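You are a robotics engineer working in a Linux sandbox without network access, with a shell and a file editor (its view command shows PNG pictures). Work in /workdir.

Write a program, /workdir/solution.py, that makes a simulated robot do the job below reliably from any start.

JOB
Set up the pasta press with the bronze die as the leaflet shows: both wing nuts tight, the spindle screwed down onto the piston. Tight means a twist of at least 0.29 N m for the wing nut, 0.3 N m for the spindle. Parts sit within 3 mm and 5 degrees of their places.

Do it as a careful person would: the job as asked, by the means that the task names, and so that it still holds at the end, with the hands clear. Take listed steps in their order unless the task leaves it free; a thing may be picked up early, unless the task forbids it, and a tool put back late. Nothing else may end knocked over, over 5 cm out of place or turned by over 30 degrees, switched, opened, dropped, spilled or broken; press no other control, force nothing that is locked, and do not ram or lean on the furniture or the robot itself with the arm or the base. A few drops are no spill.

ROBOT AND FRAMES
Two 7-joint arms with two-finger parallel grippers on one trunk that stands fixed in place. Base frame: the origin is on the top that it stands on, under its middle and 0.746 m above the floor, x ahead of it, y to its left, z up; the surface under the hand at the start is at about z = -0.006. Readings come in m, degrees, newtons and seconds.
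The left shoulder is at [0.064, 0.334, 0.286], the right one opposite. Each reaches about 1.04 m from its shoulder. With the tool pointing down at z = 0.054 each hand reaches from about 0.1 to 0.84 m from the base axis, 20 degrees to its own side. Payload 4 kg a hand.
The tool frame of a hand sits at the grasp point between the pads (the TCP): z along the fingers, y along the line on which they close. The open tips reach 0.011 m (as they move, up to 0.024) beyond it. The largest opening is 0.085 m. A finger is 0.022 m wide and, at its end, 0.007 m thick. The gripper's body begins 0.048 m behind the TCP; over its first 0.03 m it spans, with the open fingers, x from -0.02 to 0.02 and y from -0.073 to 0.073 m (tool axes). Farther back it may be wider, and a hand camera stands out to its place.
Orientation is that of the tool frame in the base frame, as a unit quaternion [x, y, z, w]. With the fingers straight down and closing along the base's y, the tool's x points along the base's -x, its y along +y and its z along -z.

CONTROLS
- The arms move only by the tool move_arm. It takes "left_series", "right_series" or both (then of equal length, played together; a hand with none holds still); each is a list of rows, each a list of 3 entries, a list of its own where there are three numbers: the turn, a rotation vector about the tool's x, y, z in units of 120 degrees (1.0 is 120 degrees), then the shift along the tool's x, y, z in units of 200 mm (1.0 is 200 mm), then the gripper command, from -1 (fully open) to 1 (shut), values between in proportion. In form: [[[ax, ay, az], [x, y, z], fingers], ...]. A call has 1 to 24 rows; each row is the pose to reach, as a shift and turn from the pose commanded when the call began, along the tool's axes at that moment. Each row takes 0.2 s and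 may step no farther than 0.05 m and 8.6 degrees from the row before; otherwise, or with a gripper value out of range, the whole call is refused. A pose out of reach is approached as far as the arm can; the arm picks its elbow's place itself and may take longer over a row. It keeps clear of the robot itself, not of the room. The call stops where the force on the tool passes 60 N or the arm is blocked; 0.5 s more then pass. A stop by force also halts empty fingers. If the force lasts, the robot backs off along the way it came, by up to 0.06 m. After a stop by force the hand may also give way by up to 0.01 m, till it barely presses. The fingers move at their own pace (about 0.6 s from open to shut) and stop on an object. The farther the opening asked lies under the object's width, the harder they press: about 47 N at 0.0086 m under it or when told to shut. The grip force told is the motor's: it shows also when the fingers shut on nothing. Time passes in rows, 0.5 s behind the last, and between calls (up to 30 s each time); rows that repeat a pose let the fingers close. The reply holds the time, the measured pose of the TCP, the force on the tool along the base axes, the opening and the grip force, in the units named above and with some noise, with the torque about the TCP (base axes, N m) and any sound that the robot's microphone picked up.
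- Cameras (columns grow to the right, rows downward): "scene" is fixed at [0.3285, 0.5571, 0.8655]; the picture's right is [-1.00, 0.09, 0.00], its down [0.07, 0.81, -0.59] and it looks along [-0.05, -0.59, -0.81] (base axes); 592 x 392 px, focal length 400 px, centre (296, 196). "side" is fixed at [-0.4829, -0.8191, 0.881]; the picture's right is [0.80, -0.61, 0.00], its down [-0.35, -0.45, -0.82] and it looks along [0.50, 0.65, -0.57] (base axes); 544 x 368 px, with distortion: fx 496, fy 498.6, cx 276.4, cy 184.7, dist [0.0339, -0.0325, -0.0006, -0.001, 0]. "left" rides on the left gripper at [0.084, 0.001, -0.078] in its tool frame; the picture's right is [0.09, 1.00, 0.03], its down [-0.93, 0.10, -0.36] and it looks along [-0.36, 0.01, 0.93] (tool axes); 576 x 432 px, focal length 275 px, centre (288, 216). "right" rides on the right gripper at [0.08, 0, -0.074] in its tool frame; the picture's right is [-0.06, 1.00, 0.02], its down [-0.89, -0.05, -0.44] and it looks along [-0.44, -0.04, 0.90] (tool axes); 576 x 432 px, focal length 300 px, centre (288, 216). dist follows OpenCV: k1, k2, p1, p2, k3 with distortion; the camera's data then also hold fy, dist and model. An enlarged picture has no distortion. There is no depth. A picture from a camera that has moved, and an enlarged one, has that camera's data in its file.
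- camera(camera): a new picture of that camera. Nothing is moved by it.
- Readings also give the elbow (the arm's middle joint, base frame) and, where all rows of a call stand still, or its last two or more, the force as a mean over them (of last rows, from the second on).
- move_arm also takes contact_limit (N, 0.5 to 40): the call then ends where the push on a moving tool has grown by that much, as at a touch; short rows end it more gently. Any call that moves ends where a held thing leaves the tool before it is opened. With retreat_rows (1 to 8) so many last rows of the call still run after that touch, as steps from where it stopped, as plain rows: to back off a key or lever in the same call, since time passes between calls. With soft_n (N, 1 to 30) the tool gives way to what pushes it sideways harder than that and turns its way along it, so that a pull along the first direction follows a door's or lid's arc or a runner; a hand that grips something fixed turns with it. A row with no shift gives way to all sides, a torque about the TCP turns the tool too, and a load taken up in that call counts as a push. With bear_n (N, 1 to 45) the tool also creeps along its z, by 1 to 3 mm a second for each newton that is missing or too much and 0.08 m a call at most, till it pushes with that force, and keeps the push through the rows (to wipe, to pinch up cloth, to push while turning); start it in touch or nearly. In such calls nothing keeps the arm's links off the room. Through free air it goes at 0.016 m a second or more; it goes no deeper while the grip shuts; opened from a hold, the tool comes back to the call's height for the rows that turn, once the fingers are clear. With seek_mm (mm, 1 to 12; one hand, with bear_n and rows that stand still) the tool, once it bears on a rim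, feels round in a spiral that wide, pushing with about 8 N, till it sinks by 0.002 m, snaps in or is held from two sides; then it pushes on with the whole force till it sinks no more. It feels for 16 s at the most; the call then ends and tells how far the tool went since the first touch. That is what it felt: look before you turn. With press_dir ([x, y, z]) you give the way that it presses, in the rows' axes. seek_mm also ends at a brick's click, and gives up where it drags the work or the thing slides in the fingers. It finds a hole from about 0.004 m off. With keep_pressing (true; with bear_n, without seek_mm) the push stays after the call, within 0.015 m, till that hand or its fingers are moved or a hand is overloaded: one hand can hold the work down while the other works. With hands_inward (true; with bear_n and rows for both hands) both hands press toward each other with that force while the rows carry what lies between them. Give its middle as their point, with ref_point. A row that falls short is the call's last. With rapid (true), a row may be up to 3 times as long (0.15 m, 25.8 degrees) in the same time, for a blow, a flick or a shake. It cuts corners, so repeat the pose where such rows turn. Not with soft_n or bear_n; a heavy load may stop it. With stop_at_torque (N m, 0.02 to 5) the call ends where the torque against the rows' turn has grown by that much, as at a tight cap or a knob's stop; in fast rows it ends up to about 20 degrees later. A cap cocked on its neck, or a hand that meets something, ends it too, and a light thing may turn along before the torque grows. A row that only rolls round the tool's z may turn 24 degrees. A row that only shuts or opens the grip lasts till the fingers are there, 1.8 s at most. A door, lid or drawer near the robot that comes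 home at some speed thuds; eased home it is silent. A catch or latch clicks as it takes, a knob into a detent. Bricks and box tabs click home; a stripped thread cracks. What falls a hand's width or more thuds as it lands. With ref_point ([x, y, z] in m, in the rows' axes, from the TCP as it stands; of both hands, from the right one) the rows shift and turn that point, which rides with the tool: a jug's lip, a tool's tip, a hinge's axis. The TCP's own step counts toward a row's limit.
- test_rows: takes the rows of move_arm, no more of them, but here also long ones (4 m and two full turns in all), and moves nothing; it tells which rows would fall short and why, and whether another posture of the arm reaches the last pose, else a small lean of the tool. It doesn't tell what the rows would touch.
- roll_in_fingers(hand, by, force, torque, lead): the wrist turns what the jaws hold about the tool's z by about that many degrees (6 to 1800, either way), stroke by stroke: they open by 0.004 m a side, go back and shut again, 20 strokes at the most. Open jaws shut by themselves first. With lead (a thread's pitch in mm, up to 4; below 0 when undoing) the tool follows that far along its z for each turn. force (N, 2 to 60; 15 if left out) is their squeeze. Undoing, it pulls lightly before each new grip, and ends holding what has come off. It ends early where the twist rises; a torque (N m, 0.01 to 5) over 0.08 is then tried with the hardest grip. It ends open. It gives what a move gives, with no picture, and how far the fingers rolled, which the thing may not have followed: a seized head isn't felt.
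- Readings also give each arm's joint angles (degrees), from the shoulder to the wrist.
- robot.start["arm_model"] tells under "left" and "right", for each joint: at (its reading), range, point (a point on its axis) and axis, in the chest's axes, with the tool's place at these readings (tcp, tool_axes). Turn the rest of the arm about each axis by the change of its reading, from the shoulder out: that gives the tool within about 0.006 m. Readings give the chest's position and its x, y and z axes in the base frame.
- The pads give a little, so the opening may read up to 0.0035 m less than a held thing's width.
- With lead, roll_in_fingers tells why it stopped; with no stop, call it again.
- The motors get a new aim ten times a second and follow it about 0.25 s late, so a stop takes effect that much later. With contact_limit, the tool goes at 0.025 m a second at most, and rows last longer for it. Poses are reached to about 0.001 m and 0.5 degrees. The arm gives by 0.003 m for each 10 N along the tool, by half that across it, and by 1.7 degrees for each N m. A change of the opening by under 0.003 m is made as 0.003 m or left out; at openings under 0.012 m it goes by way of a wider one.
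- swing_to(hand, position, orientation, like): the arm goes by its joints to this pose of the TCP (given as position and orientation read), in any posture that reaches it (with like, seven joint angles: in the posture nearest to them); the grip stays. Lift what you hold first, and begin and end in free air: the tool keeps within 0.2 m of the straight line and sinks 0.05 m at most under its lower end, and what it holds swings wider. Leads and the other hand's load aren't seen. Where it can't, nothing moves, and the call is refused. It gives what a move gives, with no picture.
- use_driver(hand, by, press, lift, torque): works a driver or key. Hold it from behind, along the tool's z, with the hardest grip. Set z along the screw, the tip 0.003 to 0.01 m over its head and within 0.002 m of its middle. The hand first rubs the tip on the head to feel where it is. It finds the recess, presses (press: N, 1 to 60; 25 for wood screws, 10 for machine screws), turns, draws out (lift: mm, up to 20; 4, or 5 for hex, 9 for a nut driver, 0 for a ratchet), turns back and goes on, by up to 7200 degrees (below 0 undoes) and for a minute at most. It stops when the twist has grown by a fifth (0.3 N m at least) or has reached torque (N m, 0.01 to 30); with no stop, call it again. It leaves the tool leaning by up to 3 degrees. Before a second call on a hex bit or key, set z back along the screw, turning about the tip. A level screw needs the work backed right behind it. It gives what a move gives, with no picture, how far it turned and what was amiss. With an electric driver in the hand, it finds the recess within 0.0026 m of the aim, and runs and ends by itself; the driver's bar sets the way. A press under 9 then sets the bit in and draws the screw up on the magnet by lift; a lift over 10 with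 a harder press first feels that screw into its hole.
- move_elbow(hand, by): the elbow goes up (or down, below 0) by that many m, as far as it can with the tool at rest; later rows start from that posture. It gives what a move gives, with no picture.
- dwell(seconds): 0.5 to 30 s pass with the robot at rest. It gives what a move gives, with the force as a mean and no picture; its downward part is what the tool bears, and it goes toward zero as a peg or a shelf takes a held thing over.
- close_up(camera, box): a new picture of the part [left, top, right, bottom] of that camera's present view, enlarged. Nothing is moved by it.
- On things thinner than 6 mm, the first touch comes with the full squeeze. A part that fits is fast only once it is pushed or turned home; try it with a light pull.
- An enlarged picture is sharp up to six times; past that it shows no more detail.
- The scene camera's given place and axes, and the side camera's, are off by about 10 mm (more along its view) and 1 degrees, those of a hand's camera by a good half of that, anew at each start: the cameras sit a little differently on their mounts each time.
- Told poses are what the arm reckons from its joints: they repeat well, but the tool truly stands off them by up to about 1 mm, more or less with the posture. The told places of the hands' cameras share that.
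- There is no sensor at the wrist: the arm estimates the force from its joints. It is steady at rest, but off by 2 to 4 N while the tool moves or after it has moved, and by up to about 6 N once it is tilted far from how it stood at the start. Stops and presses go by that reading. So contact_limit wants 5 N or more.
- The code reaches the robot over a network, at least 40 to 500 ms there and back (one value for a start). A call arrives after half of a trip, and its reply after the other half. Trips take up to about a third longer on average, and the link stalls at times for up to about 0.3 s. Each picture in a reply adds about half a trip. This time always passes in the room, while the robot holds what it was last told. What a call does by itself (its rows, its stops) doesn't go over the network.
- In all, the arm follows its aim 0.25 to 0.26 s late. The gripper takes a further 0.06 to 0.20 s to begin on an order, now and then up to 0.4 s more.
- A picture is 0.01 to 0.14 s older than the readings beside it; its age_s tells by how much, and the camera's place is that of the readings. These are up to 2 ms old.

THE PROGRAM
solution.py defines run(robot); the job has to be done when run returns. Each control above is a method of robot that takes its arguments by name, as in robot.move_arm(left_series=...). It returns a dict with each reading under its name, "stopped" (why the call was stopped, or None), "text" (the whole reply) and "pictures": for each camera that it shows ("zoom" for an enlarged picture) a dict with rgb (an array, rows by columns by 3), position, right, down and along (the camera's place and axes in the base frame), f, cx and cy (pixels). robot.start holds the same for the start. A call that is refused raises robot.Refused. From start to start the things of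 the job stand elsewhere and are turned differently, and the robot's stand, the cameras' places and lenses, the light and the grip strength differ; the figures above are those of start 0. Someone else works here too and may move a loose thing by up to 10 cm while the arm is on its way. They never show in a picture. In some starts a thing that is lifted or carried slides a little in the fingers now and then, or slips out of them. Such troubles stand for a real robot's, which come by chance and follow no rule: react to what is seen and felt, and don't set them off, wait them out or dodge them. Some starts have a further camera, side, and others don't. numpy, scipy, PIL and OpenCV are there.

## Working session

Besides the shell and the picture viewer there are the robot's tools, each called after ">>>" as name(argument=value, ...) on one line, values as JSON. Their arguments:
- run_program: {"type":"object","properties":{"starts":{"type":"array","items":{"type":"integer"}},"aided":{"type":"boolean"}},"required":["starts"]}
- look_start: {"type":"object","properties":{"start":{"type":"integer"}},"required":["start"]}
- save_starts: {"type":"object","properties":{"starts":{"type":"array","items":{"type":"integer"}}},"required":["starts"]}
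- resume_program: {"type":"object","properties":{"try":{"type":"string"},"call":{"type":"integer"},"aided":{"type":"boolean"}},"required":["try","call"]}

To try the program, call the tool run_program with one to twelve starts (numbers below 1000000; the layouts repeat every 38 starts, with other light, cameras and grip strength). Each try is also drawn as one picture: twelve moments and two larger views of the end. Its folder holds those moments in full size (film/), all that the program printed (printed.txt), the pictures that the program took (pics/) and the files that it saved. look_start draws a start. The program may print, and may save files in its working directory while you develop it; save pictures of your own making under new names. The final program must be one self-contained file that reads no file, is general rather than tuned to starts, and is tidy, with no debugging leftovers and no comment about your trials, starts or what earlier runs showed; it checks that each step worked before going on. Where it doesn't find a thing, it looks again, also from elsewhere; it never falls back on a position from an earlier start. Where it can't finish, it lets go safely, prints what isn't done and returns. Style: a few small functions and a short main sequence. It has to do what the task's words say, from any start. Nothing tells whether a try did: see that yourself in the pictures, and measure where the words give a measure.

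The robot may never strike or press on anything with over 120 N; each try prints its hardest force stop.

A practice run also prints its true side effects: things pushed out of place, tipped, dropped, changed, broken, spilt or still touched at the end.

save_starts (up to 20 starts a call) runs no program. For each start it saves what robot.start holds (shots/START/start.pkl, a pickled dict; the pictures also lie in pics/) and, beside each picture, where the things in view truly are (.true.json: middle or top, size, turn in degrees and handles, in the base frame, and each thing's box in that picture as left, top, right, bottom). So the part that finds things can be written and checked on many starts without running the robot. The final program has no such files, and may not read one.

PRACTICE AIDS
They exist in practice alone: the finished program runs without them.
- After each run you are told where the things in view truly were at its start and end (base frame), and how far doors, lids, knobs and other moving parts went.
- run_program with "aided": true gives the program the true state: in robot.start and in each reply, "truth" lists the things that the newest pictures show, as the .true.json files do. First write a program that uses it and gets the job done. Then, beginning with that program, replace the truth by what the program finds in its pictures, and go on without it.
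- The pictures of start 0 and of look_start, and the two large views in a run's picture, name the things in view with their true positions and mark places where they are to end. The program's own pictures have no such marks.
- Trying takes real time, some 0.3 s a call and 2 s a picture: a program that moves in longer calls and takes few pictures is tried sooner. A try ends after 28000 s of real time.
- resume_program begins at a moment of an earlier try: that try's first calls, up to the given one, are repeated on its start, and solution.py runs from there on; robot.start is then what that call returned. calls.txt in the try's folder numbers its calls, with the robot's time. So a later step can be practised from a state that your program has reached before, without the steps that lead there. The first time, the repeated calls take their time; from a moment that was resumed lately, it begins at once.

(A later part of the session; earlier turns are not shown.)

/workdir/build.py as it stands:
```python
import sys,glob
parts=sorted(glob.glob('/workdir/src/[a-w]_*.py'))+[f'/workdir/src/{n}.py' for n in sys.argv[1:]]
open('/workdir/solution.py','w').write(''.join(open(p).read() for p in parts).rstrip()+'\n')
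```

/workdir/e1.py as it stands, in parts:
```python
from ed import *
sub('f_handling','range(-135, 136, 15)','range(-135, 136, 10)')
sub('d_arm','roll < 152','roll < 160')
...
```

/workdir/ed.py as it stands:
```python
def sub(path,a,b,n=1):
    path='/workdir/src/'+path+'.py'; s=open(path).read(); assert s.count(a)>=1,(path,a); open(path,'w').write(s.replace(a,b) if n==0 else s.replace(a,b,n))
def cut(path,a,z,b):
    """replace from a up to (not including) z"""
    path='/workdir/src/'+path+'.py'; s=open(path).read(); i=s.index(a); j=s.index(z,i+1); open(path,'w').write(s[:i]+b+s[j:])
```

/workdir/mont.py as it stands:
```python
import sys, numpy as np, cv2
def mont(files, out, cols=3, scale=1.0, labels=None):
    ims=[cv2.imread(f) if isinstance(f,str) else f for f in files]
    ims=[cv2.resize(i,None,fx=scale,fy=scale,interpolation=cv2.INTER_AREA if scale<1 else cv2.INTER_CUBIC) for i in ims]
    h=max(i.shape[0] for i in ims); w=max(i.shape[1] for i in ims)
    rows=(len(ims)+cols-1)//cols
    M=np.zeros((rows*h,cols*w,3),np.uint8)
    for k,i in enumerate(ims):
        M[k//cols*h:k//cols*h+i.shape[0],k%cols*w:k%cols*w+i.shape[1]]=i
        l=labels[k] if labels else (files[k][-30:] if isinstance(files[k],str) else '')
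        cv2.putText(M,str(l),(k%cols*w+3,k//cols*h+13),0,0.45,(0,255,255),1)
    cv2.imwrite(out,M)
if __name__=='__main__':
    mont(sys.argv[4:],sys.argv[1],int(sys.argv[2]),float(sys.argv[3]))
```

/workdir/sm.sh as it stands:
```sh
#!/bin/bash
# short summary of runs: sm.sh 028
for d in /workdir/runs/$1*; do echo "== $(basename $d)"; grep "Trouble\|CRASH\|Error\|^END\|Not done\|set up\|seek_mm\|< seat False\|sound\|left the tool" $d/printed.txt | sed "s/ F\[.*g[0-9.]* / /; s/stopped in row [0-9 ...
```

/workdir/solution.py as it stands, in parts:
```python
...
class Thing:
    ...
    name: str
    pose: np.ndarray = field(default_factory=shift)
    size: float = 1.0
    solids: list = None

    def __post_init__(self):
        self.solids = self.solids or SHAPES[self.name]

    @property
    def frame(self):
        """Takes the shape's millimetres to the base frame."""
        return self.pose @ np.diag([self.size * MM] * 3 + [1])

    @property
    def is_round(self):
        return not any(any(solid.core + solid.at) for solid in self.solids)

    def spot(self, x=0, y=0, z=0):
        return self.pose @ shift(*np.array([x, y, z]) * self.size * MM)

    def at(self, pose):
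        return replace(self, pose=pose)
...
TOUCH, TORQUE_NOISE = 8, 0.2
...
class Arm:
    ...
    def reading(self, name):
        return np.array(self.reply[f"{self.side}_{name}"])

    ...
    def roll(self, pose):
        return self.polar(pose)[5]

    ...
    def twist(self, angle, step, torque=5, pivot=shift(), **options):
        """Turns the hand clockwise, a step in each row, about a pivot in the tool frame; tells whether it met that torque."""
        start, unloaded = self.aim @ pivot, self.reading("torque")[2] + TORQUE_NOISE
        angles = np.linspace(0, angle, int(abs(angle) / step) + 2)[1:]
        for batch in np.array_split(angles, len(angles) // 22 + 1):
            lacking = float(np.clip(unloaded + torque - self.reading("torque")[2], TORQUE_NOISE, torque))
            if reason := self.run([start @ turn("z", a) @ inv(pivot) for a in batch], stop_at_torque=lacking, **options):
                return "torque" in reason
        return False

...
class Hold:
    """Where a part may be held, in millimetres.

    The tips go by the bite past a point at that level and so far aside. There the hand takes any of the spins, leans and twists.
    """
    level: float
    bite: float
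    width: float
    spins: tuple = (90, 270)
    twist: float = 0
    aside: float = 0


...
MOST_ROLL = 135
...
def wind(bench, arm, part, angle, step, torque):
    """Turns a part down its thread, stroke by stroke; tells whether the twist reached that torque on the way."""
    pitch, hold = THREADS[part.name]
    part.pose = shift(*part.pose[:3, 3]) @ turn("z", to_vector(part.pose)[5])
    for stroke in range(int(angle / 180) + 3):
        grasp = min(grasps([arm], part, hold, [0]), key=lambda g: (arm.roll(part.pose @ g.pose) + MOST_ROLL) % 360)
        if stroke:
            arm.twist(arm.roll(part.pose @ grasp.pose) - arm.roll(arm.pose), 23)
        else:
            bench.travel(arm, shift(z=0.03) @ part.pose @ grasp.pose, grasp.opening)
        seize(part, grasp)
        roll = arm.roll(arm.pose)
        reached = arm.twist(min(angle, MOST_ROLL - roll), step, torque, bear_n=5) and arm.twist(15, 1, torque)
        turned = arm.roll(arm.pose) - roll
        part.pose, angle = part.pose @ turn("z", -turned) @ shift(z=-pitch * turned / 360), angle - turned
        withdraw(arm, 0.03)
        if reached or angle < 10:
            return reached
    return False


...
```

```bash
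cd /workdir && python3 build.py; ./sm.sh 070 | cut -c1-200; for d in runs/070*; do echo == $d; grep "^##\|^> pick.*wing nut" $d/printed.txt | cut -c1-170; done
```

```text
== 070_start28
Trouble: the fingers missed the wing nut
   c704 t1383 l {} [140.0 -26.8 161.8 yaw -65.3 tilt 150.3] left the tool; the commanded pose is now the  {'heard': 'thud'}
Trouble: the left arm stopped:  the held thing left the tool; the commanded pose is now the measured one
The press is set up.
END (0.199, 'left', 788) c890 t1761 r2395 cpu205 mem324
5.42 2.36 0.82 0.23 5.38 2.20 0.79 0.35 -0.35 -0.40 0.30 -0.06 11.73 3.96 0.92 0.67 
bronze die [ 0.3 -0.3 51.2] 0.1;barrel [-0.4 -0.6 56. ] 0.2;piston [ -1.1 -0.8 108.3] 0.2;yoke [ -0.3 -0.3 132.5] 0.2;wing nut [ 55.8 -0. 144.4] 0.0;wing nut [-56. -0.3 144.6] 0.0;spindle [ -0.4 -0.3 
== 070_start29
The press is set up.
END (0.242, 'right', 664) c1042 t2131 r2732 cpu252 mem328
8.31 3.29 0.72 0.44 8.00 3.34 0.83 0.43 -0.29 0.43 0.09 11.48 3.56 0.80 0.73 
bronze die [-0. 0.3 50.9] 0.1;barrel [ 0.9 -0.3 56.2] 0.1;piston [ -1.5 -0.5 107.9] 0.3;yoke [ -0.1 -0.5 132.2] 0.2;wing nut [ 55.9 0.2 144.4] 0.0;wing nut [-56.1 -0.2 144.3] 0.0;spindle [ -0.1 -0.5 1
== 070_start30
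The press is set up.
END (0.139, 'left', 194) c1005 t1819 r2718 cpu276 mem341
5.48 2.50 0.82 0.14 5.11 2.37 0.51 -0.44 0.16 0.08 14.70 4.56 1.27 0.45 
bronze die [ 0.4 -0.2 51.7] 0.1;barrel [-0.5 0.3 55.9] 0.2;piston [ -1.3 -0.9 107.6] 0.1;yoke [ -0.1 -0.5 132.2] 0.2;wing nut [ 55.8 0.5 144.5] 0.0;wing nut [-56.2 -0.2 144.3] 0.0;spindle [ -0.4 -0.6 
== 070_start31
   c158 t255 l {} [417.0 -254.6 104.4 yaw -129.6 tilt 160.0] left the tool; the commanded pose is now the  
## Trouble: wing20 the left arm stopped:  the held thing left the tool; the commanded pose is now the measured
   c499 t865 l {} [407.1 6.9 193.9 yaw -43.7 tilt 179.8] left the tool; the commanded pose is now the  
Trouble: the left arm stopped:  the held thing left the tool; the commanded pose is now the measured one
The press is set up.
END (0.296, 'left', 668) c1153 t2175 r2973 cpu374 mem328
5.13 2.55 0.63 0.32 5.87 2.33 0.82 0.03 0.09 0.50 0.01 13.51 4.07 0.64 0.78 
bronze die [-0.4 0.2 50.9] 0.2;barrel [-0.1 0.4 56. ] 0.2;piston [ -0.3 -1. 108.3] 0.3;yoke [ -0.2 -0.3 132.1] 0.2;wing nut [ 56.3 -0.3 144.3] 0.0;wing nut [-55.5 0.2 144.7] 0.0;spindle [ -0.1 -0.2 14
== runs/070_start28
> pick c277 t466 r584  wing nut[410.9 -276.7 25.2 yaw 136.2 tilt 0.0] grasp right w41 [-0.0 -0.0 33.5 yaw -90.0 tilt 180.0]
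> pick c423 t768 r947  wing nut[393.9 -347.1 25.1 yaw 77.8 tilt 0.0] grasp right w41 [-0.0 -0.0 33.5 yaw -90.0 tilt 180.0]
== runs/070_start29
## at [335.5 -258.2 32.3 yaw 145.7 tilt 0.0]
## wing20 [21.2 0.0 37.3 yaw 180.0 tilt 160.0] goal [110.0 -150.0 -2.7 yaw 150.0 tilt 0.0]
> pick c166 t293 r359  wing nut[335.6 -258.4 32.8 yaw 145.2 tilt 0.0] grasp left w3 [21.2 0.0 37.3 yaw 180.0 tilt 160.0]
## opening 0.0041 0.0034865847804987234
## at [110.2 -150.1 -2.0 yaw 150.5 tilt 0.0]
## no plan wing45
## at [110.3 -150.1 -2.5 yaw 150.8 tilt 0.0]
## no plan lay
## at [110.0 -150.2 -3.0 yaw 150.5 tilt 0.0]
## no plan ends
## at [110.2 -150.3 -2.4 yaw 150.7 tilt 0.0]
## no plan ends-lean
## at [110.2 -150.3 -2.2 yaw 151.4 tilt 0.0]
> pick c383 t685 r843  wing nut[348.9 -193.6 32.8 yaw 104.9 tilt 0.0] grasp right w3 [14.4 0.0 38.5 yaw 180.0 tilt 180.0]
> pick c574 t1108 r1324  wing nut[109.9 -150.0 -2.0 yaw 150.8 tilt 0.0] grasp left w17 [0.0 -0.0 28.4 yaw -0.0 tilt 180.0]
== runs/070_start30
## at [335.0 -166.0 31.5 yaw 155.1 tilt 0.0]
## wing20 [20.2 0.0 36.2 yaw 180.0 tilt 160.0] goal [400.0 10.0 -1.2 yaw 75.0 tilt 0.0]
> pick c161 t238 r331  wing nut[334.5 -166.4 31.8 yaw 154.2 tilt 0.0] grasp left w3 [20.2 0.0 36.2 yaw 180.0 tilt 160.0]
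## opening 0.0036 0.0032154799381100677
## at [400.2 10.1 -0.5 yaw 75.0 tilt 0.0]
## wing45 [27.7 0.0 31.4 yaw 180.0 tilt 135.0] goal [400.0 60.0 -1.2 yaw -120.0 tilt 0.0]
> pick c197 t290 r406  wing nut[399.8 10.3 -0.3 yaw 75.2 tilt 0.0] grasp left w3 [27.7 0.0 31.4 yaw 180.0 tilt 135.0]
## opening 0.0036 0.0032154799381100677
## at [400.9 61.0 0.4 yaw 60.6 tilt 0.0]
## no plan lay
## at [400.9 60.8 0.3 yaw 60.6 tilt 0.0]
## no plan ends
## at [400.8 61.0 0.0 yaw 61.0 tilt 0.0]
## no plan ends-lean
## at [400.8 61.0 -1.0 yaw 60.9 tilt 0.0]
> pick c420 t665 r948  wing nut[354.6 -125.4 32.0 yaw 143.6 tilt 0.0] grasp right w3 [13.2 0.0 37.4 yaw 180.0 tilt 180.0]
> pick c582 t972 r1336  wing nut[399.9 60.3 -0.4 yaw 60.9 tilt 0.0] grasp left w39 [-0.0 -0.0 33.2 yaw -90.0 tilt 180.0]
== runs/070_start31
## at [402.8 -271.1 27.0 yaw 49.4 tilt 0.0]
## wing20 [21.1 0.0 37.1 yaw 180.0 tilt 160.0] goal [230.0 -240.0 -7.2 yaw 105.0 tilt 0.0]
> pick c155 t249 r320  wing nut[403.2 -270.5 27.0 yaw 50.3 tilt 0.0] grasp left w3 [21.1 0.0 37.1 yaw 180.0 tilt 160.0]
## Trouble: wing20 the left arm stopped: stopped in row 5 (left hand): the held thing left the tool; the commanded pose is now the measured
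## at [491.6 -255.4 1.4 yaw -86.2 tilt 90.5]
## no plan wing20
## at [491.2 -256.0 1.2 yaw -88.0 tilt 89.8]
## no plan wing45
## at [491.2 -255.9 1.3 yaw -87.4 tilt 89.8]
## lay [0.8 18.3 14.8 yaw 87.6 tilt 95.0] goal [232.5 -249.5 1.4 yaw -165.0 tilt 90.0]
> pick c211 t353 r457  wing nut[490.3 -255.3 1.1 yaw -86.5 tilt 89.7] grasp left w42 [0.8 18.3 14.8 yaw 87.6 tilt 95.0]
## opening 0.0423 0.041503079990829896
## at [232.7 -250.3 0.4 yaw -164.7 tilt 90.4]
## ends [2.1 19.1 8.6 yaw 173.6 tilt 90.0] goal [220.5 -242.5 1.4 yaw 105.0 tilt 90.0]
> pick c271 t471 r621  wing nut[230.6 -250.6 0.6 yaw -164.6 tilt 90.4] grasp left w17 [2.1 19.1 8.6 yaw 173.6 tilt 90.0]
## opening 0.0173 0.017208594142539224
## at [221.1 -244.3 1.8 yaw 104.0 tilt 90.0]
## ends-lean [-2.5 19.1 8.6 yaw -172.5 tilt 90.0] goal [239.8 -240.0 1.4 yaw -90.0 tilt 90.0]
> pick c326 t580 r767  wing nut[221.1 -244.6 1.9 yaw 105.1 tilt 89.9] grasp left w17 [-2.5 19.1 8.6 yaw -172.5 tilt 90.0]
## opening 0.0173 0.017208594142539224
## at [241.3 -240.8 1.8 yaw -92.9 tilt 90.5]
> pick c550 t943 r1246  wing nut[408.4 -232.9 28.0 yaw 9.2 tilt 0.0] grasp left w3 [14.2 0.0 38.3 yaw 180.0 tilt 180.0]
> pick c711 t1288 r1671  wing nut[240.1 -240.6 2.4 yaw -91.1 tilt 90.4] grasp left w42 [1.8 17.7 17.9 yaw -95.7 tilt 105.0]
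> pick c756 t1369 r1767  wing nut[231.6 -240.7 -5.7 yaw 140.9 tilt 0.0] grasp left w42 [0.0 0.0 33.6 yaw 90.0 tilt 180.0]
```

```bash
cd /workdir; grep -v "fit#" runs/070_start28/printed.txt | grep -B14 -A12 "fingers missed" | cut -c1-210
```

```text
   c567 t1074 r {'stop_at_torque': 5.0} [311.0 -122.6 188.6 yaw 85.9 tilt 179.6] F[-0.8, -0.5, -0.6] T[0.17, -0.09, -0.05] w24.9 g0.1  
   c568 t1077 r {'contact_limit': 8} [310.2 -122.4 160.1 yaw 85.5 tilt 179.9] F[-0.2, 0.2, -0.4] T[0.05, 0.0, 0.09] w24.9 g0.0  
   c569 t1078 r {'contact_limit': 8} [310.3 -122.6 161.2 yaw 85.5 tilt 179.9] F[-0.2, 0.2, -0.7] T[0.07, 0.04, 0.03] w24.9 g0.1  
   c571 t1084 r {'stop_at_torque': 0.8, 'bear_n': 5} [310.5 -122.6 161.0 yaw 47.5 tilt 180.0] F[0.9, 0.2, 3.7] T[-0.07, 0.21, 0.04] w16.7 g26.8  
   c572 t1088 r {'stop_at_torque': 0.8, 'bear_n': 5} [310.6 -122.8 160.9 yaw 11.9 tilt 179.9] F[1.8, -1.7, 4.6] T[-0.03, 0.19, 0.0] w16.7 g26.7  
   c573 t1093 r {'stop_at_torque': 0.8, 'bear_n': 5} [310.4 -123.0 160.3 yaw -24.0 tilt 179.7] F[0.7, -1.4, 5.6] T[0.02, 0.18, 0.1] w16.3 g26.4  
   c574 t1097 r {'stop_at_torque': 0.8, 'bear_n': 5} [310.1 -122.8 159.6 yaw -59.2 tilt 179.8] F[-0.7, -0.9, 4.4] T[0.06, -0.24, 0.34] w16.7 g26.4  
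   c575 t1104 r {'stop_at_torque': 0.69, 'bear_n': 5} [310.0 -122.7 159.3 yaw -94.3 tilt 179.7] F[0.7, -2.2, 6.7] T[0.26, 0.11, 0.75] w17.7 g28.1  
   c578 t1111 r {'stop_at_torque': 5.0} [310.1 -122.2 187.0 yaw 85.4 tilt 179.7] F[0.9, 2.3, 0.3] T[-0.18, 0.05, 0.04] w26.0 g0.3  
   c579 t1113 r {'contact_limit': 8} [309.9 -122.4 159.6 yaw 85.1 tilt 179.8] F[0.1, 1.1, 0.3] T[-0.14, -0.02, 0.02] w26.0 g0.1  
   c581 t1121 r {'stop_at_torque': 0.8, 'bear_n': 5} [310.1 -122.6 159.1 yaw 61.5 tilt 179.6] F[1.7, 0.3, 1.5] T[-0.05, 0.12, 0.87] w18.8 g32.5 stopped in row 15 (right hand): the torque grew by the amount aske
   c582 t1128 r {'stop_at_torque': 0.8} [310.3 -122.3 158.7 yaw 47.8 tilt 179.5] F[2.2, 0.4, 0.7] T[0.26, 0.16, 1.52] w21.7 g32.9  
   c585 t1132 r {'stop_at_torque': 5.0} [310.1 -122.2 188.5 yaw 46.9 tilt 179.5] F[0.4, 1.0, 0.1] T[-0.05, 0.1, 0.04] w33.3 g0.0  
   c586 t1134 r {'contact_limit': 8} [310.5 -122.5 159.9 yaw 46.4 tilt 179.9] F[0.9, 1.0, -0.1] T[-0.12, 0.1, -0.07] w33.3 g0.0  
Trouble: the fingers missed the wing nut
> recover c587 t1136 r1444 
> tighten c589 t1139 r1448  5
> run_down c589 t1139 r1448  5
> gauge c589 t1139 r1448   wing nut[310.6 -123.0 132.5 yaw 46.7 tilt 0.0]
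< gauge -0.00035
> wind c600 t1152 r1468   wing nut[310.6 -123.0 133.0 yaw 85.4 tilt 0.0] 720 2 0.80000
   c605 t1166 r {'contact_limit': 8} [310.3 -122.8 160.6 yaw 85.1 tilt 179.8] F[1.2, 1.1, -0.4] T[-0.15, 0.2, -0.04] w28.9 g0.0  
   c607 t1172 r {'stop_at_torque': 0.8, 'bear_n': 5} [310.3 -122.4 159.4 yaw 55.2 tilt 179.7] F[0.1, 0.5, 1.6] T[-0.2, -0.09, 0.27] w16.7 g27.8 stopped in row 17 (right hand): the torque grew by the amount aske
   c608 t1175 r {'stop_at_torque': 0.8} [310.2 -122.6 159.2 yaw 52.6 tilt 179.7] F[0.2, 0.0, 1.3] T[0.17, 0.12, 0.61] w17.7 g28.6 stopped in row 7 (right hand): the torque grew by the amount asked; the commande
< wind True
> gauge c610 t1178 r1508   wing nut[310.6 -123.0 132.8 yaw 52.6 tilt 0.0]
< gauge -0.00040
```

```bash
cd /workdir && export OMP_NUM_THREADS=1 && python3 - <<'E'
from ed import *
sub('d_arm','''    @property
    def hand(self):''','''    @property
    def torque(self):
        return float(self.reading("torque")[2])

    @property
    def hand(self):''')
sub('d_arm','self.reading("torque")[2] + TORQUE_NOISE','self.torque + TORQUE_NOISE')
sub('d_arm','torque - self.reading("torque")[2],','torque - self.torque,')
sub('g_job','''        roll = arm.roll(arm.pose)
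        reached = arm.twist(min(angle, MOST_ROLL - roll), step, torque, bear_n=5) and arm.twist(15, 1, torque)
''','''        roll, unloaded = arm.roll(arm.pose), arm.torque
        stopped = arm.twist(min(angle, MOST_ROLL - roll), step, torque, bear_n=5)
        reached = stopped and (arm.torque - unloaded > 0.8 * torque or arm.twist(15, 1, torque))
''')
sub('f_handling','''    The tips go by the bite past a point at that level and so far aside. There the hand takes any of the spins, leans and twists.
''','''    level and aside give a point, which the tips pass by the bite. About it the hand spins, leans and twists.
''')
E
python3 build.py && python3 -c "import solution" && awk '{ if (length>m) m=length } END {print NR, m}' solution.py && grep -c "Spy\|FORCE\|pickle" solution.py; timeout 300 python3 pl.py 0 1 8 23 26; rm -rf /tmp/src_bak_071; cp -r src /tmp/src_bak_071; md5sum solution.py
```

```text
1535 130
0
0/1 20s br:r0 | ba:l0 | pi:l0 | yo:l0w45 | wi:r5w3 ->28,27 r0w42 | wi:r5w42 ->28,27 r0w42 | sp:r0
0/8 29s br:l0 | ba:l0 | pi:r0 | yo:r0w45 | wi:r35w42 ->37,-19 r0w42 | wi:l10w42 ->37,-19 r0w42 | sp:r31 ->40,2 l0
0/23 38s br:r0 | ba:l0 | pi:r0 | yo:l5w45 ->45,29 l0w45 | wi:r0w42 | wi:r0w42 | sp:l4 ->52,29T86 r31 ->45,29 l0
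0/26 38s br:l0 | ba:r0 | pi:r0 | yo:l0w45 | wi:r0w3 | wi:r0w42 | sp:r4 ->22,30T86 r31 ->27,25 r0
d9641ec41f04de33f6a143a015a0b9d8  solution.py
```

>>> run_program(starts=[33,34,35,36,37,66,70,100])

```text
start 33: the program ran to its end; ended at 238 s after 160 calls; force stops 0; side effects: none; picture: runs/071_start33/film.png
truly, at the start (base frame, m): bronze die middle [0.548, -0.238, 0.0], turned 22.0 degrees; loaded barrel middle [0.321, 0.098, 0.031], turned -93.0 degrees; piston middle [0.219, 0.178, 0.011], turned -12.0 degrees; yoke middle [0.414, -0.211, 0.008], turned -48.0 degrees; wing nut middle [0.819, -0.09, 0.038], turned -70.0 degrees; wing nut middle [0.855, -0.149, 0.038], turned -36.0 degrees; spindle middle [0.451, 0.076, 0.004], turned 178.0 degrees; steel ribbon die middle [0.324, 0.026, 0.0], turned -4.0 degrees; leaflet middle [0.575, 0.278, 0.132], turned -4.0 degrees
truly, at the end (base frame, m): bronze die middle [0.548, -0.238, 0.0], turned 22.0 degrees; loaded barrel middle [0.321, 0.098, 0.031], turned -93.0 degrees; piston middle [0.219, 0.178, 0.011], turned -12.0 degrees; yoke middle [0.414, -0.211, 0.008], turned -48.0 degrees; wing nut middle [0.819, -0.09, 0.038], turned -70.0 degrees; wing nut middle [0.855, -0.149, 0.038], turned -36.0 degrees; spindle middle [0.451, 0.076, 0.004], turned 178.0 degrees; steel ribbon die middle [0.324, 0.026, 0.0], turned -4.0 degrees; leaflet middle [0.575, 0.278, 0.132], turned -4.0 degrees
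Trouble: the stand was not found
Trouble: the stand was not found
Trouble: the stand was not found
Trouble: the stand was not found
Trouble: the stand was not found
Trouble: the stand was not found
Trouble: the stand was not found
Trouble: the stand was not found
Not done: find the parts; put in the bronze die; put on the barrel; push in the piston; put on the yoke; start the first wing nut; run down the first wing nut; start the second wing nut; tighten the second wing nut; tighten the first wing nut; start the spindle; tighten the spindle

start 34: the program ran to its end; ended at 197 s after 160 calls; force stops 0; side effects: none; picture: runs/071_start34/film.png
truly, at the start (base frame, m): bronze die middle [0.177, 0.147, 0.005], turned -97.0 degrees; loaded barrel middle [0.443, 0.082, 0.035], turned -94.0 degrees; piston middle [0.22, -0.071, 0.016], turned 108.0 degrees; yoke middle [0.756, -0.169, 0.013], turned -86.0 degrees; wing nut middle [0.757, 0.021, 0.043], turned -60.0 degrees; wing nut middle [0.834, 0.006, 0.043], turned -131.0 degrees; spindle middle [0.593, 0.031, 0.012], turned -21.0 degrees; leaflet middle [0.626, 0.227, 0.14], turned -10.0 degrees; steel ribbon die middle [0.286, 0.039, 0.005], turned -7.0 degrees
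truly, at the end (base frame, m): bronze die middle [0.177, 0.147, 0.005], turned -97.0 degrees; loaded barrel middle [0.443, 0.082, 0.035], turned -94.0 degrees; piston middle [0.22, -0.071, 0.016], turned 108.0 degrees; yoke middle [0.756, -0.169, 0.013], turned -86.0 degrees; wing nut middle [0.757, 0.021, 0.043], turned -60.0 degrees; wing nut middle [0.834, 0.006, 0.043], turned -131.0 degrees; spindle middle [0.593, 0.031, 0.012], turned -21.0 degrees; leaflet middle [0.626, 0.227, 0.14], turned -10.0 degrees; steel ribbon die middle [0.286, 0.039, 0.005], turned -7.0 degrees
Trouble: the stand was not found
Trouble: the stand was not found
Trouble: the stand was not found
Trouble: the stand was not found
Trouble: the stand was not found
Trouble: the stand was not found
Trouble: the stand was not found
Trouble: the stand was not found
Not done: find the parts; put in the bronze die; put on the barrel; push in the piston; put on the yoke; start the first wing nut; run down the first wing nut; start the second wing nut; tighten the second wing nut; tighten the first wing nut; start the spindle; tighten the spindle

start 35: the program ran to its end; ended at 4258 s after 1345 calls; force stops 0; side effects: none; picture: runs/071_start35/film.png
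truly, at the start (base frame, m): bronze die middle [0.148, -0.242, -0.003], turned 155.0 degrees; loaded barrel middle [0.341, 0.006, 0.025], turned 79.0 degrees; piston middle [0.162, 0.173, 0.007], turned -93.0 degrees; yoke middle [0.347, -0.146, 0.004], turned -141.0 degrees; wing nut middle [0.227, -0.377, 0.032], turned 57.0 degrees; wing nut middle [0.202, -0.428, 0.032], turned -173.0 degrees; spindle middle [0.123, -0.05, 0.0], turned 50.0 degrees; flour bag middle [0.548, -0.638, 0.095]; leaflet middle [0.54, -0.096, 0.129], turned -95.0 degrees; flour bag middle [0.601, -0.499, 0.095]; almond biscuit bag middle [0.563, -0.932, 0.085], turned -100.0 degrees
truly, at the end (base frame, m): bronze die middle [0.23, -0.058, 0.044], turned 34.0 degrees; loaded barrel middle [0.23, -0.059, 0.077], turned 64.0 degrees; piston middle [0.231, -0.058, 0.107], turned -112.0 degrees; yoke middle [0.23, -0.059, 0.127], turned -94.0 degrees; wing nut middle [0.34, -0.244, -0.003], turned 20.0 degrees; wing nut middle [0.233, -0.007, 0.135], turned -168.0 degrees; spindle middle [0.385, 0.297, 0.0], turned -44.0 degrees; flour bag middle [0.548, -0.638, 0.095]; flour bag middle [0.601, -0.499, 0.095]; parts block middle [0.208, -0.36, 0.01], turned -78.0 degrees
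Trouble: the right arm stopped: stopped in row 3 (right hand): the held thing left the tool; the commanded pose is now the measured one
Trouble: the right arm stopped: stopped in row 15 (right hand): the held thing left the tool; the commanded pose is now the measured one
Trouble: the wing nut is no longer where it was
Trouble: the wing nut cannot be gripped
Trouble: the wing nut cannot be gripped
Trouble: the wing nut cannot be gripped
Trouble: the wing nut cannot be gripped
Trouble: the wing nut cannot be gripped
Trouble: the wing nut cannot be gripped
Trouble: the wing nut cannot be gripped
Not done: start the second wing nut; tighten the second wing nut; tighten the first wing nut; start the spindle; tighten the spindle

start 36: the program ran to its end; ended at 1708 s after 958 calls; force stops 0; side effects: none; picture: runs/071_start36/film.png
truly, at the start (base frame, m): bronze die middle [0.174, 0.115, 0.001], turned 109.0 degrees; loaded barrel middle [0.318, 0.333, 0.032], turned 103.0 degrees; piston middle [0.458, -0.018, 0.012], turned 14.0 degrees; yoke middle [0.384, 0.12, 0.009], turned 144.0 degrees; wing nut middle [0.244, -0.23, 0.039], turned -132.0 degrees; wing nut middle [0.205, -0.283, 0.039], turned -121.0 degrees; spindle middle [0.432, -0.24, 0.005], turned 107.0 degrees; leaflet middle [0.631, 0.069, 0.137], turned -91.0 degrees; parts block middle [0.232, -0.217, 0.015], turned -95.0 degrees; steel ribbon die middle [0.4, 0.247, 0.001], turned -95.0 degrees; flour bag middle [0.63, -0.379, 0.095]
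truly, at the end (base frame, m): bronze die middle [0.29, 0.041, 0.052], turned 95.0 degrees; loaded barrel middle [0.29, 0.041, 0.088], turned 58.0 degrees; piston middle [0.29, 0.041, 0.12], turned 29.0 degrees; yoke middle [0.29, 0.04, 0.141], turned 89.0 degrees; wing nut middle [0.291, 0.097, 0.15], turned -82.0 degrees; wing nut middle [0.289, -0.016, 0.15], turned -179.0 degrees; spindle middle [0.29, 0.04, 0.184], turned -55.0 degrees; flour bag middle [0.63, -0.379, 0.095]; parts block middle [0.232, -0.217, 0.015], turned -95.0 degrees; steel ribbon die middle [0.4, 0.247, 0.001], turned -95.0 degrees; flour bag middle [0.68, -0.55, 0.095]
The press is set up.

start 37: the program ran to its end; ended at 1625 s after 905 calls; force stops 0; side effects: none; picture: runs/071_start37/film.png
truly, at the start (base frame, m): bronze die middle [0.153, 0.152, 0.006], turned 153.0 degrees; loaded barrel middle [0.342, 0.354, 0.037], turned 133.0 degrees; piston middle [0.495, 0.349, 0.017], turned -34.0 degrees; yoke middle [0.386, 0.023, 0.014], turned 83.0 degrees; wing nut middle [0.304, -0.216, 0.044], turned -32.0 degrees; wing nut middle [0.323, -0.262, 0.044], turned -36.0 degrees; spindle middle [0.463, 0.043, 0.01], turned 102.0 degrees; steel ribbon die middle [0.385, 0.254, 0.006], turned -102.0 degrees; parts block middle [0.323, -0.198, 0.02], turned -68.0 degrees; leaflet middle [0.645, -0.028, 0.134], turned -95.0 degrees
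truly, at the end (base frame, m): bronze die middle [0.311, 0.009, 0.057], turned 108.0 degrees; loaded barrel middle [0.312, 0.009, 0.092], turned 73.0 degrees; piston middle [0.312, 0.009, 0.124], turned -94.0 degrees; yoke middle [0.311, 0.009, 0.145], turned 84.0 degrees; wing nut middle [0.317, 0.065, 0.154], turned -93.0 degrees; wing nut middle [0.305, -0.046, 0.153], turned 140.0 degrees; spindle middle [0.311, 0.009, 0.188], turned 48.0 degrees; flour bag middle [0.603, -0.59, 0.102], turned -50.0 degrees; flour bag middle [0.652, -0.433, 0.102], turned -116.0 degrees; steel ribbon die middle [0.385, 0.254, 0.006], turned -102.0 degrees; parts block middle [0.323, -0.198, 0.02], turned -68.0 degrees
The press is set up.

start 66: the program ran to its end; ended at 1465 s after 861 calls; force stops 0; side effects: none; picture: runs/071_start66/film.png
truly, at the start (base frame, m): bronze die middle [0.401, -0.133, -0.003], turned 172.0 degrees; loaded barrel middle [0.432, 0.263, 0.028], turned -46.0 degrees; piston middle [0.433, 0.016, 0.008], turned 123.0 degrees; yoke middle [0.227, -0.23, 0.005], turned -96.0 degrees; wing nut middle [0.41, -0.277, 0.035], turned 136.0 degrees; wing nut middle [0.393, -0.347, 0.035], turned -102.0 degrees; spindle middle [0.133, -0.014, 0.001], turned 25.0 degrees; leaflet middle [0.596, -0.042, 0.116], turned -85.0 degrees; steel ribbon die middle [0.421, 0.137, -0.003], turned -40.0 degrees; parts block middle [0.411, -0.287, 0.011], turned -94.0 degrees
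truly, at the end (base frame, m): bronze die middle [0.308, -0.068, 0.048], turned -157.0 degrees; loaded barrel middle [0.308, -0.068, 0.083], turned -105.0 degrees; piston middle [0.309, -0.068, 0.115], turned 108.0 degrees; yoke middle [0.308, -0.067, 0.136], turned -87.0 degrees; wing nut middle [0.306, -0.012, 0.144], turned -177.0 degrees; wing nut middle [0.31, -0.123, 0.144], turned -52.0 degrees; spindle middle [0.308, -0.067, 0.178], turned 52.0 degrees; parts block middle [0.411, -0.287, 0.011], turned -94.0 degrees
Trouble: the barrel is no longer where it was
The press is set up.

start 70: the program ran to its end; ended at 1915 s after 883 calls; force stops 0; side effects: none; picture: runs/071_start70/film.png
truly, at the start (base frame, m): bronze die middle [0.445, 0.279, -0.002], turned 176.0 degrees; loaded barrel middle [0.416, 0.003, 0.03], turned 28.0 degrees; piston middle [0.281, 0.29, 0.01], turned 95.0 degrees; yoke middle [0.209, -0.269, 0.007], turned -12.0 degrees; wing nut middle [0.394, -0.302, 0.038], turned -34.0 degrees; wing nut middle [0.417, -0.375, 0.038], turned -17.0 degrees; spindle middle [0.353, -0.129, 0.006], turned 64.0 degrees; leaflet middle [0.598, -0.122, 0.126], turned -95.0 degrees; parts block middle [0.374, -0.311, 0.013], turned -68.0 degrees; steel ribbon die middle [0.4, 0.153, -0.002], turned -141.0 degrees
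truly, at the end (base frame, m): bronze die middle [0.284, -0.044, 0.051], turned 132.0 degrees; loaded barrel middle [0.284, -0.044, 0.088], turned -3.0 degrees; piston middle [0.285, -0.044, 0.12], turned 80.0 degrees; yoke middle [0.284, -0.045, 0.142], turned -96.0 degrees; wing nut middle [0.29, 0.013, 0.151], turned -132.0 degrees; wing nut middle [0.277, -0.102, 0.15], turned 113.0 degrees; spindle middle [0.284, -0.045, 0.186], turned -164.0 degrees; flour bag middle [0.566, -0.516, 0.088]; flour bag middle [0.619, -0.636, 0.088]; parts block middle [0.373, -0.311, 0.013], turned -68.0 degrees
The press is set up.

start 100: the program ran to its end; ended at 1717 s after 909 calls; force stops 0; side effects: none; picture: runs/071_start100/film.png
truly, at the start (base frame, m): bronze die middle [0.383, 0.008, 0.005], turned -84.0 degrees; loaded barrel middle [0.443, 0.324, 0.037], turned -76.0 degrees; piston middle [0.378, 0.397, 0.016], turned -28.0 degrees; yoke middle [0.288, -0.282, 0.013], turned -121.0 degrees; wing nut middle [0.404, -0.246, 0.044], turned 40.0 degrees; wing nut middle [0.443, -0.299, 0.044], turned 123.0 degrees; spindle middle [0.137, -0.143, 0.009], turned 159.0 degrees; leaflet middle [0.563, 0.031, 0.141], turned -85.0 degrees; steel ribbon die middle [0.321, 0.27, 0.005], turned -109.0 degrees; parts block middle [0.418, -0.237, 0.02], turned -57.0 degrees
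truly, at the end (base frame, m): loaded barrel middle [0.279, 0.028, 0.093], turned -136.0 degrees; piston middle [0.279, 0.028, 0.126], turned -103.0 degrees; yoke middle [0.279, 0.029, 0.147], turned -86.0 degrees; wing nut middle [0.275, 0.086, 0.156], turned -85.0 degrees; wing nut middle [0.282, -0.028, 0.156], turned 122.0 degrees; spindle middle [0.279, 0.029, 0.19], turned 110.0 degrees; parts block middle [0.418, -0.237, 0.02], turned -57.0 degrees; flour bag middle [0.657, -0.381, 0.097]; steel ribbon die middle [0.321, 0.27, 0.005], turned -109.0 degrees
The press is set up.
```

```bash
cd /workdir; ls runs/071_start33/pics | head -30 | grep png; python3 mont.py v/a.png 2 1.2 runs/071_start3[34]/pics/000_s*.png
```

```text
000_left.png
000_right.png
000_scene.png
000_side.png
002_left.png
004_right.png
007_left.png
009_right.png
012_left.png
014_right.png
017_left.png
019_right.png
022_left.png
024_right.png
027_left.png
```

View /workdir/v/a.png

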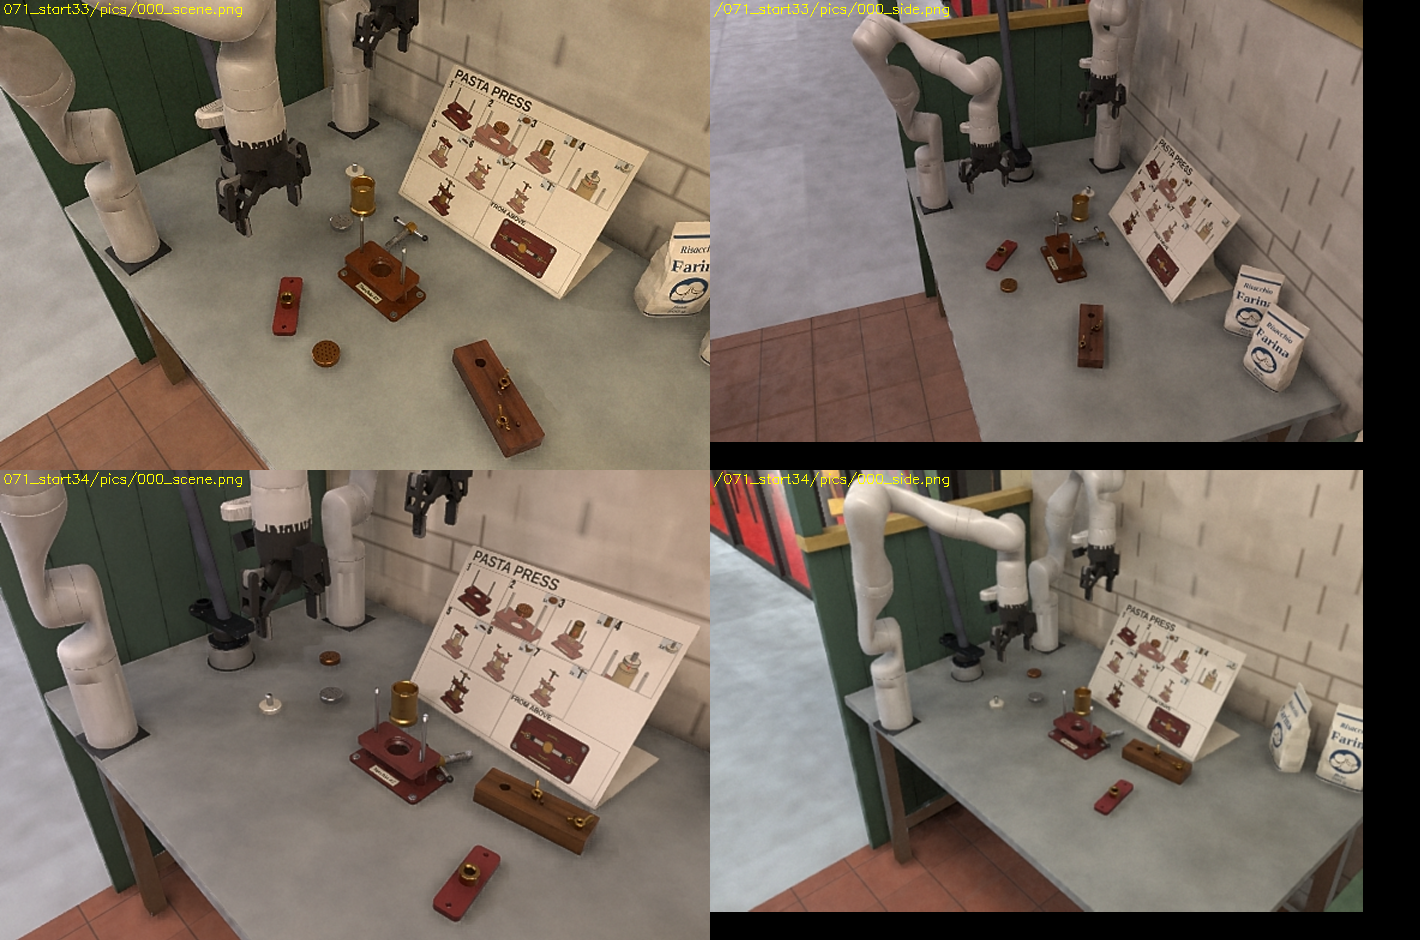

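>>> save_starts(starts=[28,29,30,31,32,33,34,35,36,37,71,72])

```text
shots/28: start.pkl, pics/000_scene.true.json, pics/000_right.true.json, pics/000_left.true.json, pics/000_side.true.json
shots/29: start.pkl, pics/000_scene.true.json, pics/000_right.true.json, pics/000_left.true.json, pics/000_side.true.json
shots/30: start.pkl, pics/000_scene.true.json, pics/000_right.true.json, pics/000_left.true.json, pics/000_side.true.json
shots/31: start.pkl, pics/000_scene.true.json, pics/000_right.true.json, pics/000_left.true.json, pics/000_side.true.json
shots/32: start.pkl, pics/000_scene.true.json, pics/000_right.true.json, pics/000_left.true.json, pics/000_side.true.json
shots/33: start.pkl, pics/000_scene.true.json, pics/000_right.true.json, pics/000_left.true.json, pics/000_side.true.json
shots/34: start.pkl, pics/000_scene.true.json, pics/000_right.true.json, pics/000_left.true.json, pics/000_side.true.json
shots/35: start.pkl, pics/000_scene.true.json, pics/000_right.true.json, pics/000_left.true.json, pics/000_side.true.json
shots/36: start.pkl, pics/000_scene.true.json, pics/000_right.true.json, pics/000_left.true.json, pics/000_side.true.json
shots/37: start.pkl, pics/000_scene.true.json, pics/000_right.true.json, pics/000_left.true.json, pics/000_side.true.json
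shots/71: start.pkl, pics/000_scene.true.json, pics/000_right.true.json, pics/000_left.true.json, pics/000_side.true.json
shots/72: start.pkl, pics/000_scene.true.json, pics/000_right.true.json, pics/000_left.true.json, pics/000_side.true.json
```

```bash
cd /workdir && P=runs/071_start35/pics; ls $P | grep png | sed 's/_zoom.png//; s/_right.png/r/; s/_left.png/l/' | tail -n +60 | head -230 | tr '\n' ' '; python3 mont.py v/b.png 4 0.55 runs/071_start33/pics/0{00,02,07,12,17}_left.png runs/071_start33/pics/0{00,04,09,14,19}_right.png runs/071_start34/pics/0{00_left,00_right}.png
```

```text
1210 1211 1212 1220 1224 1225 1226 122l 126l 1275 1281 1282 1283 1284 1285 1286 1287 1288 1297 1302 1303 1304 132l 1353 1359 1360 1361 1362 1363 1364 1365 1366 136l 1376 1380 1381 1382 147 152 153 154 155 156 158 171 173 177 182 184 185l 196 202 208 211 215 218 220 221l 230 235 248 250 254 263 267 271 276 283 285 289 293 295 296r 310 315 321 325 329 332 334 335r 346 351 369 371 375 384 390 391 392 393 394 399 403 404 405 406 422 424 428 434 437 448 450 454 458 460 461r 475 480 486 491 547 552 587 592 607 613 634 657 660 669 674 675 676 677 678 679 680 681 682 687r 691r 695r 699r 708l 712l 716l 721l 731 735 736 737 738 739 740 741 742 747 752 753 754 755 756 757 759 760 761 762 766 770 771 772 773 774 775 776 777 778 779 780 781 789 793 794 795 796 798 807 811 812 813 814 815 816 817 818 819 820 826 830 831 832 833 834 835 836 837 838 839 840 841 843 844 845 846 847 848 849 850 851 852 853 898 902 903 904 905 906 907 908 909 972 974 978 982 984 994 998 999 
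```

View /workdir/v/b.png

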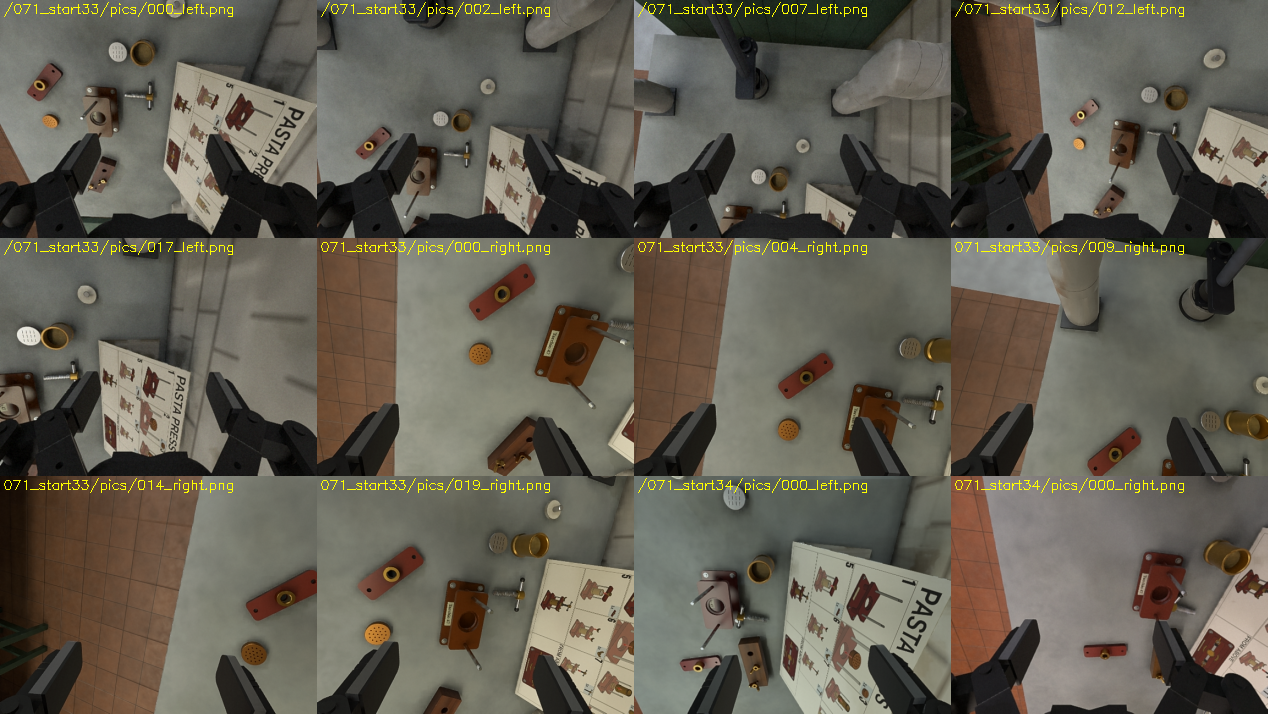

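```bash
cd /workdir && P=runs/071_start35/pics; python3 mont.py v/a.png 4 0.62 $P/{369,375,384,390,399,403,422,428,634,657,660,669,674,731,735,747,752,766,770,789}_zoom.png; python3 mont.py v/b.png 4 0.62 $P/{793,807,811,826,830,898,902,972,974,978,982,994,998,1376,1380,1382}_zoom.png
```

```text
(no output)
```

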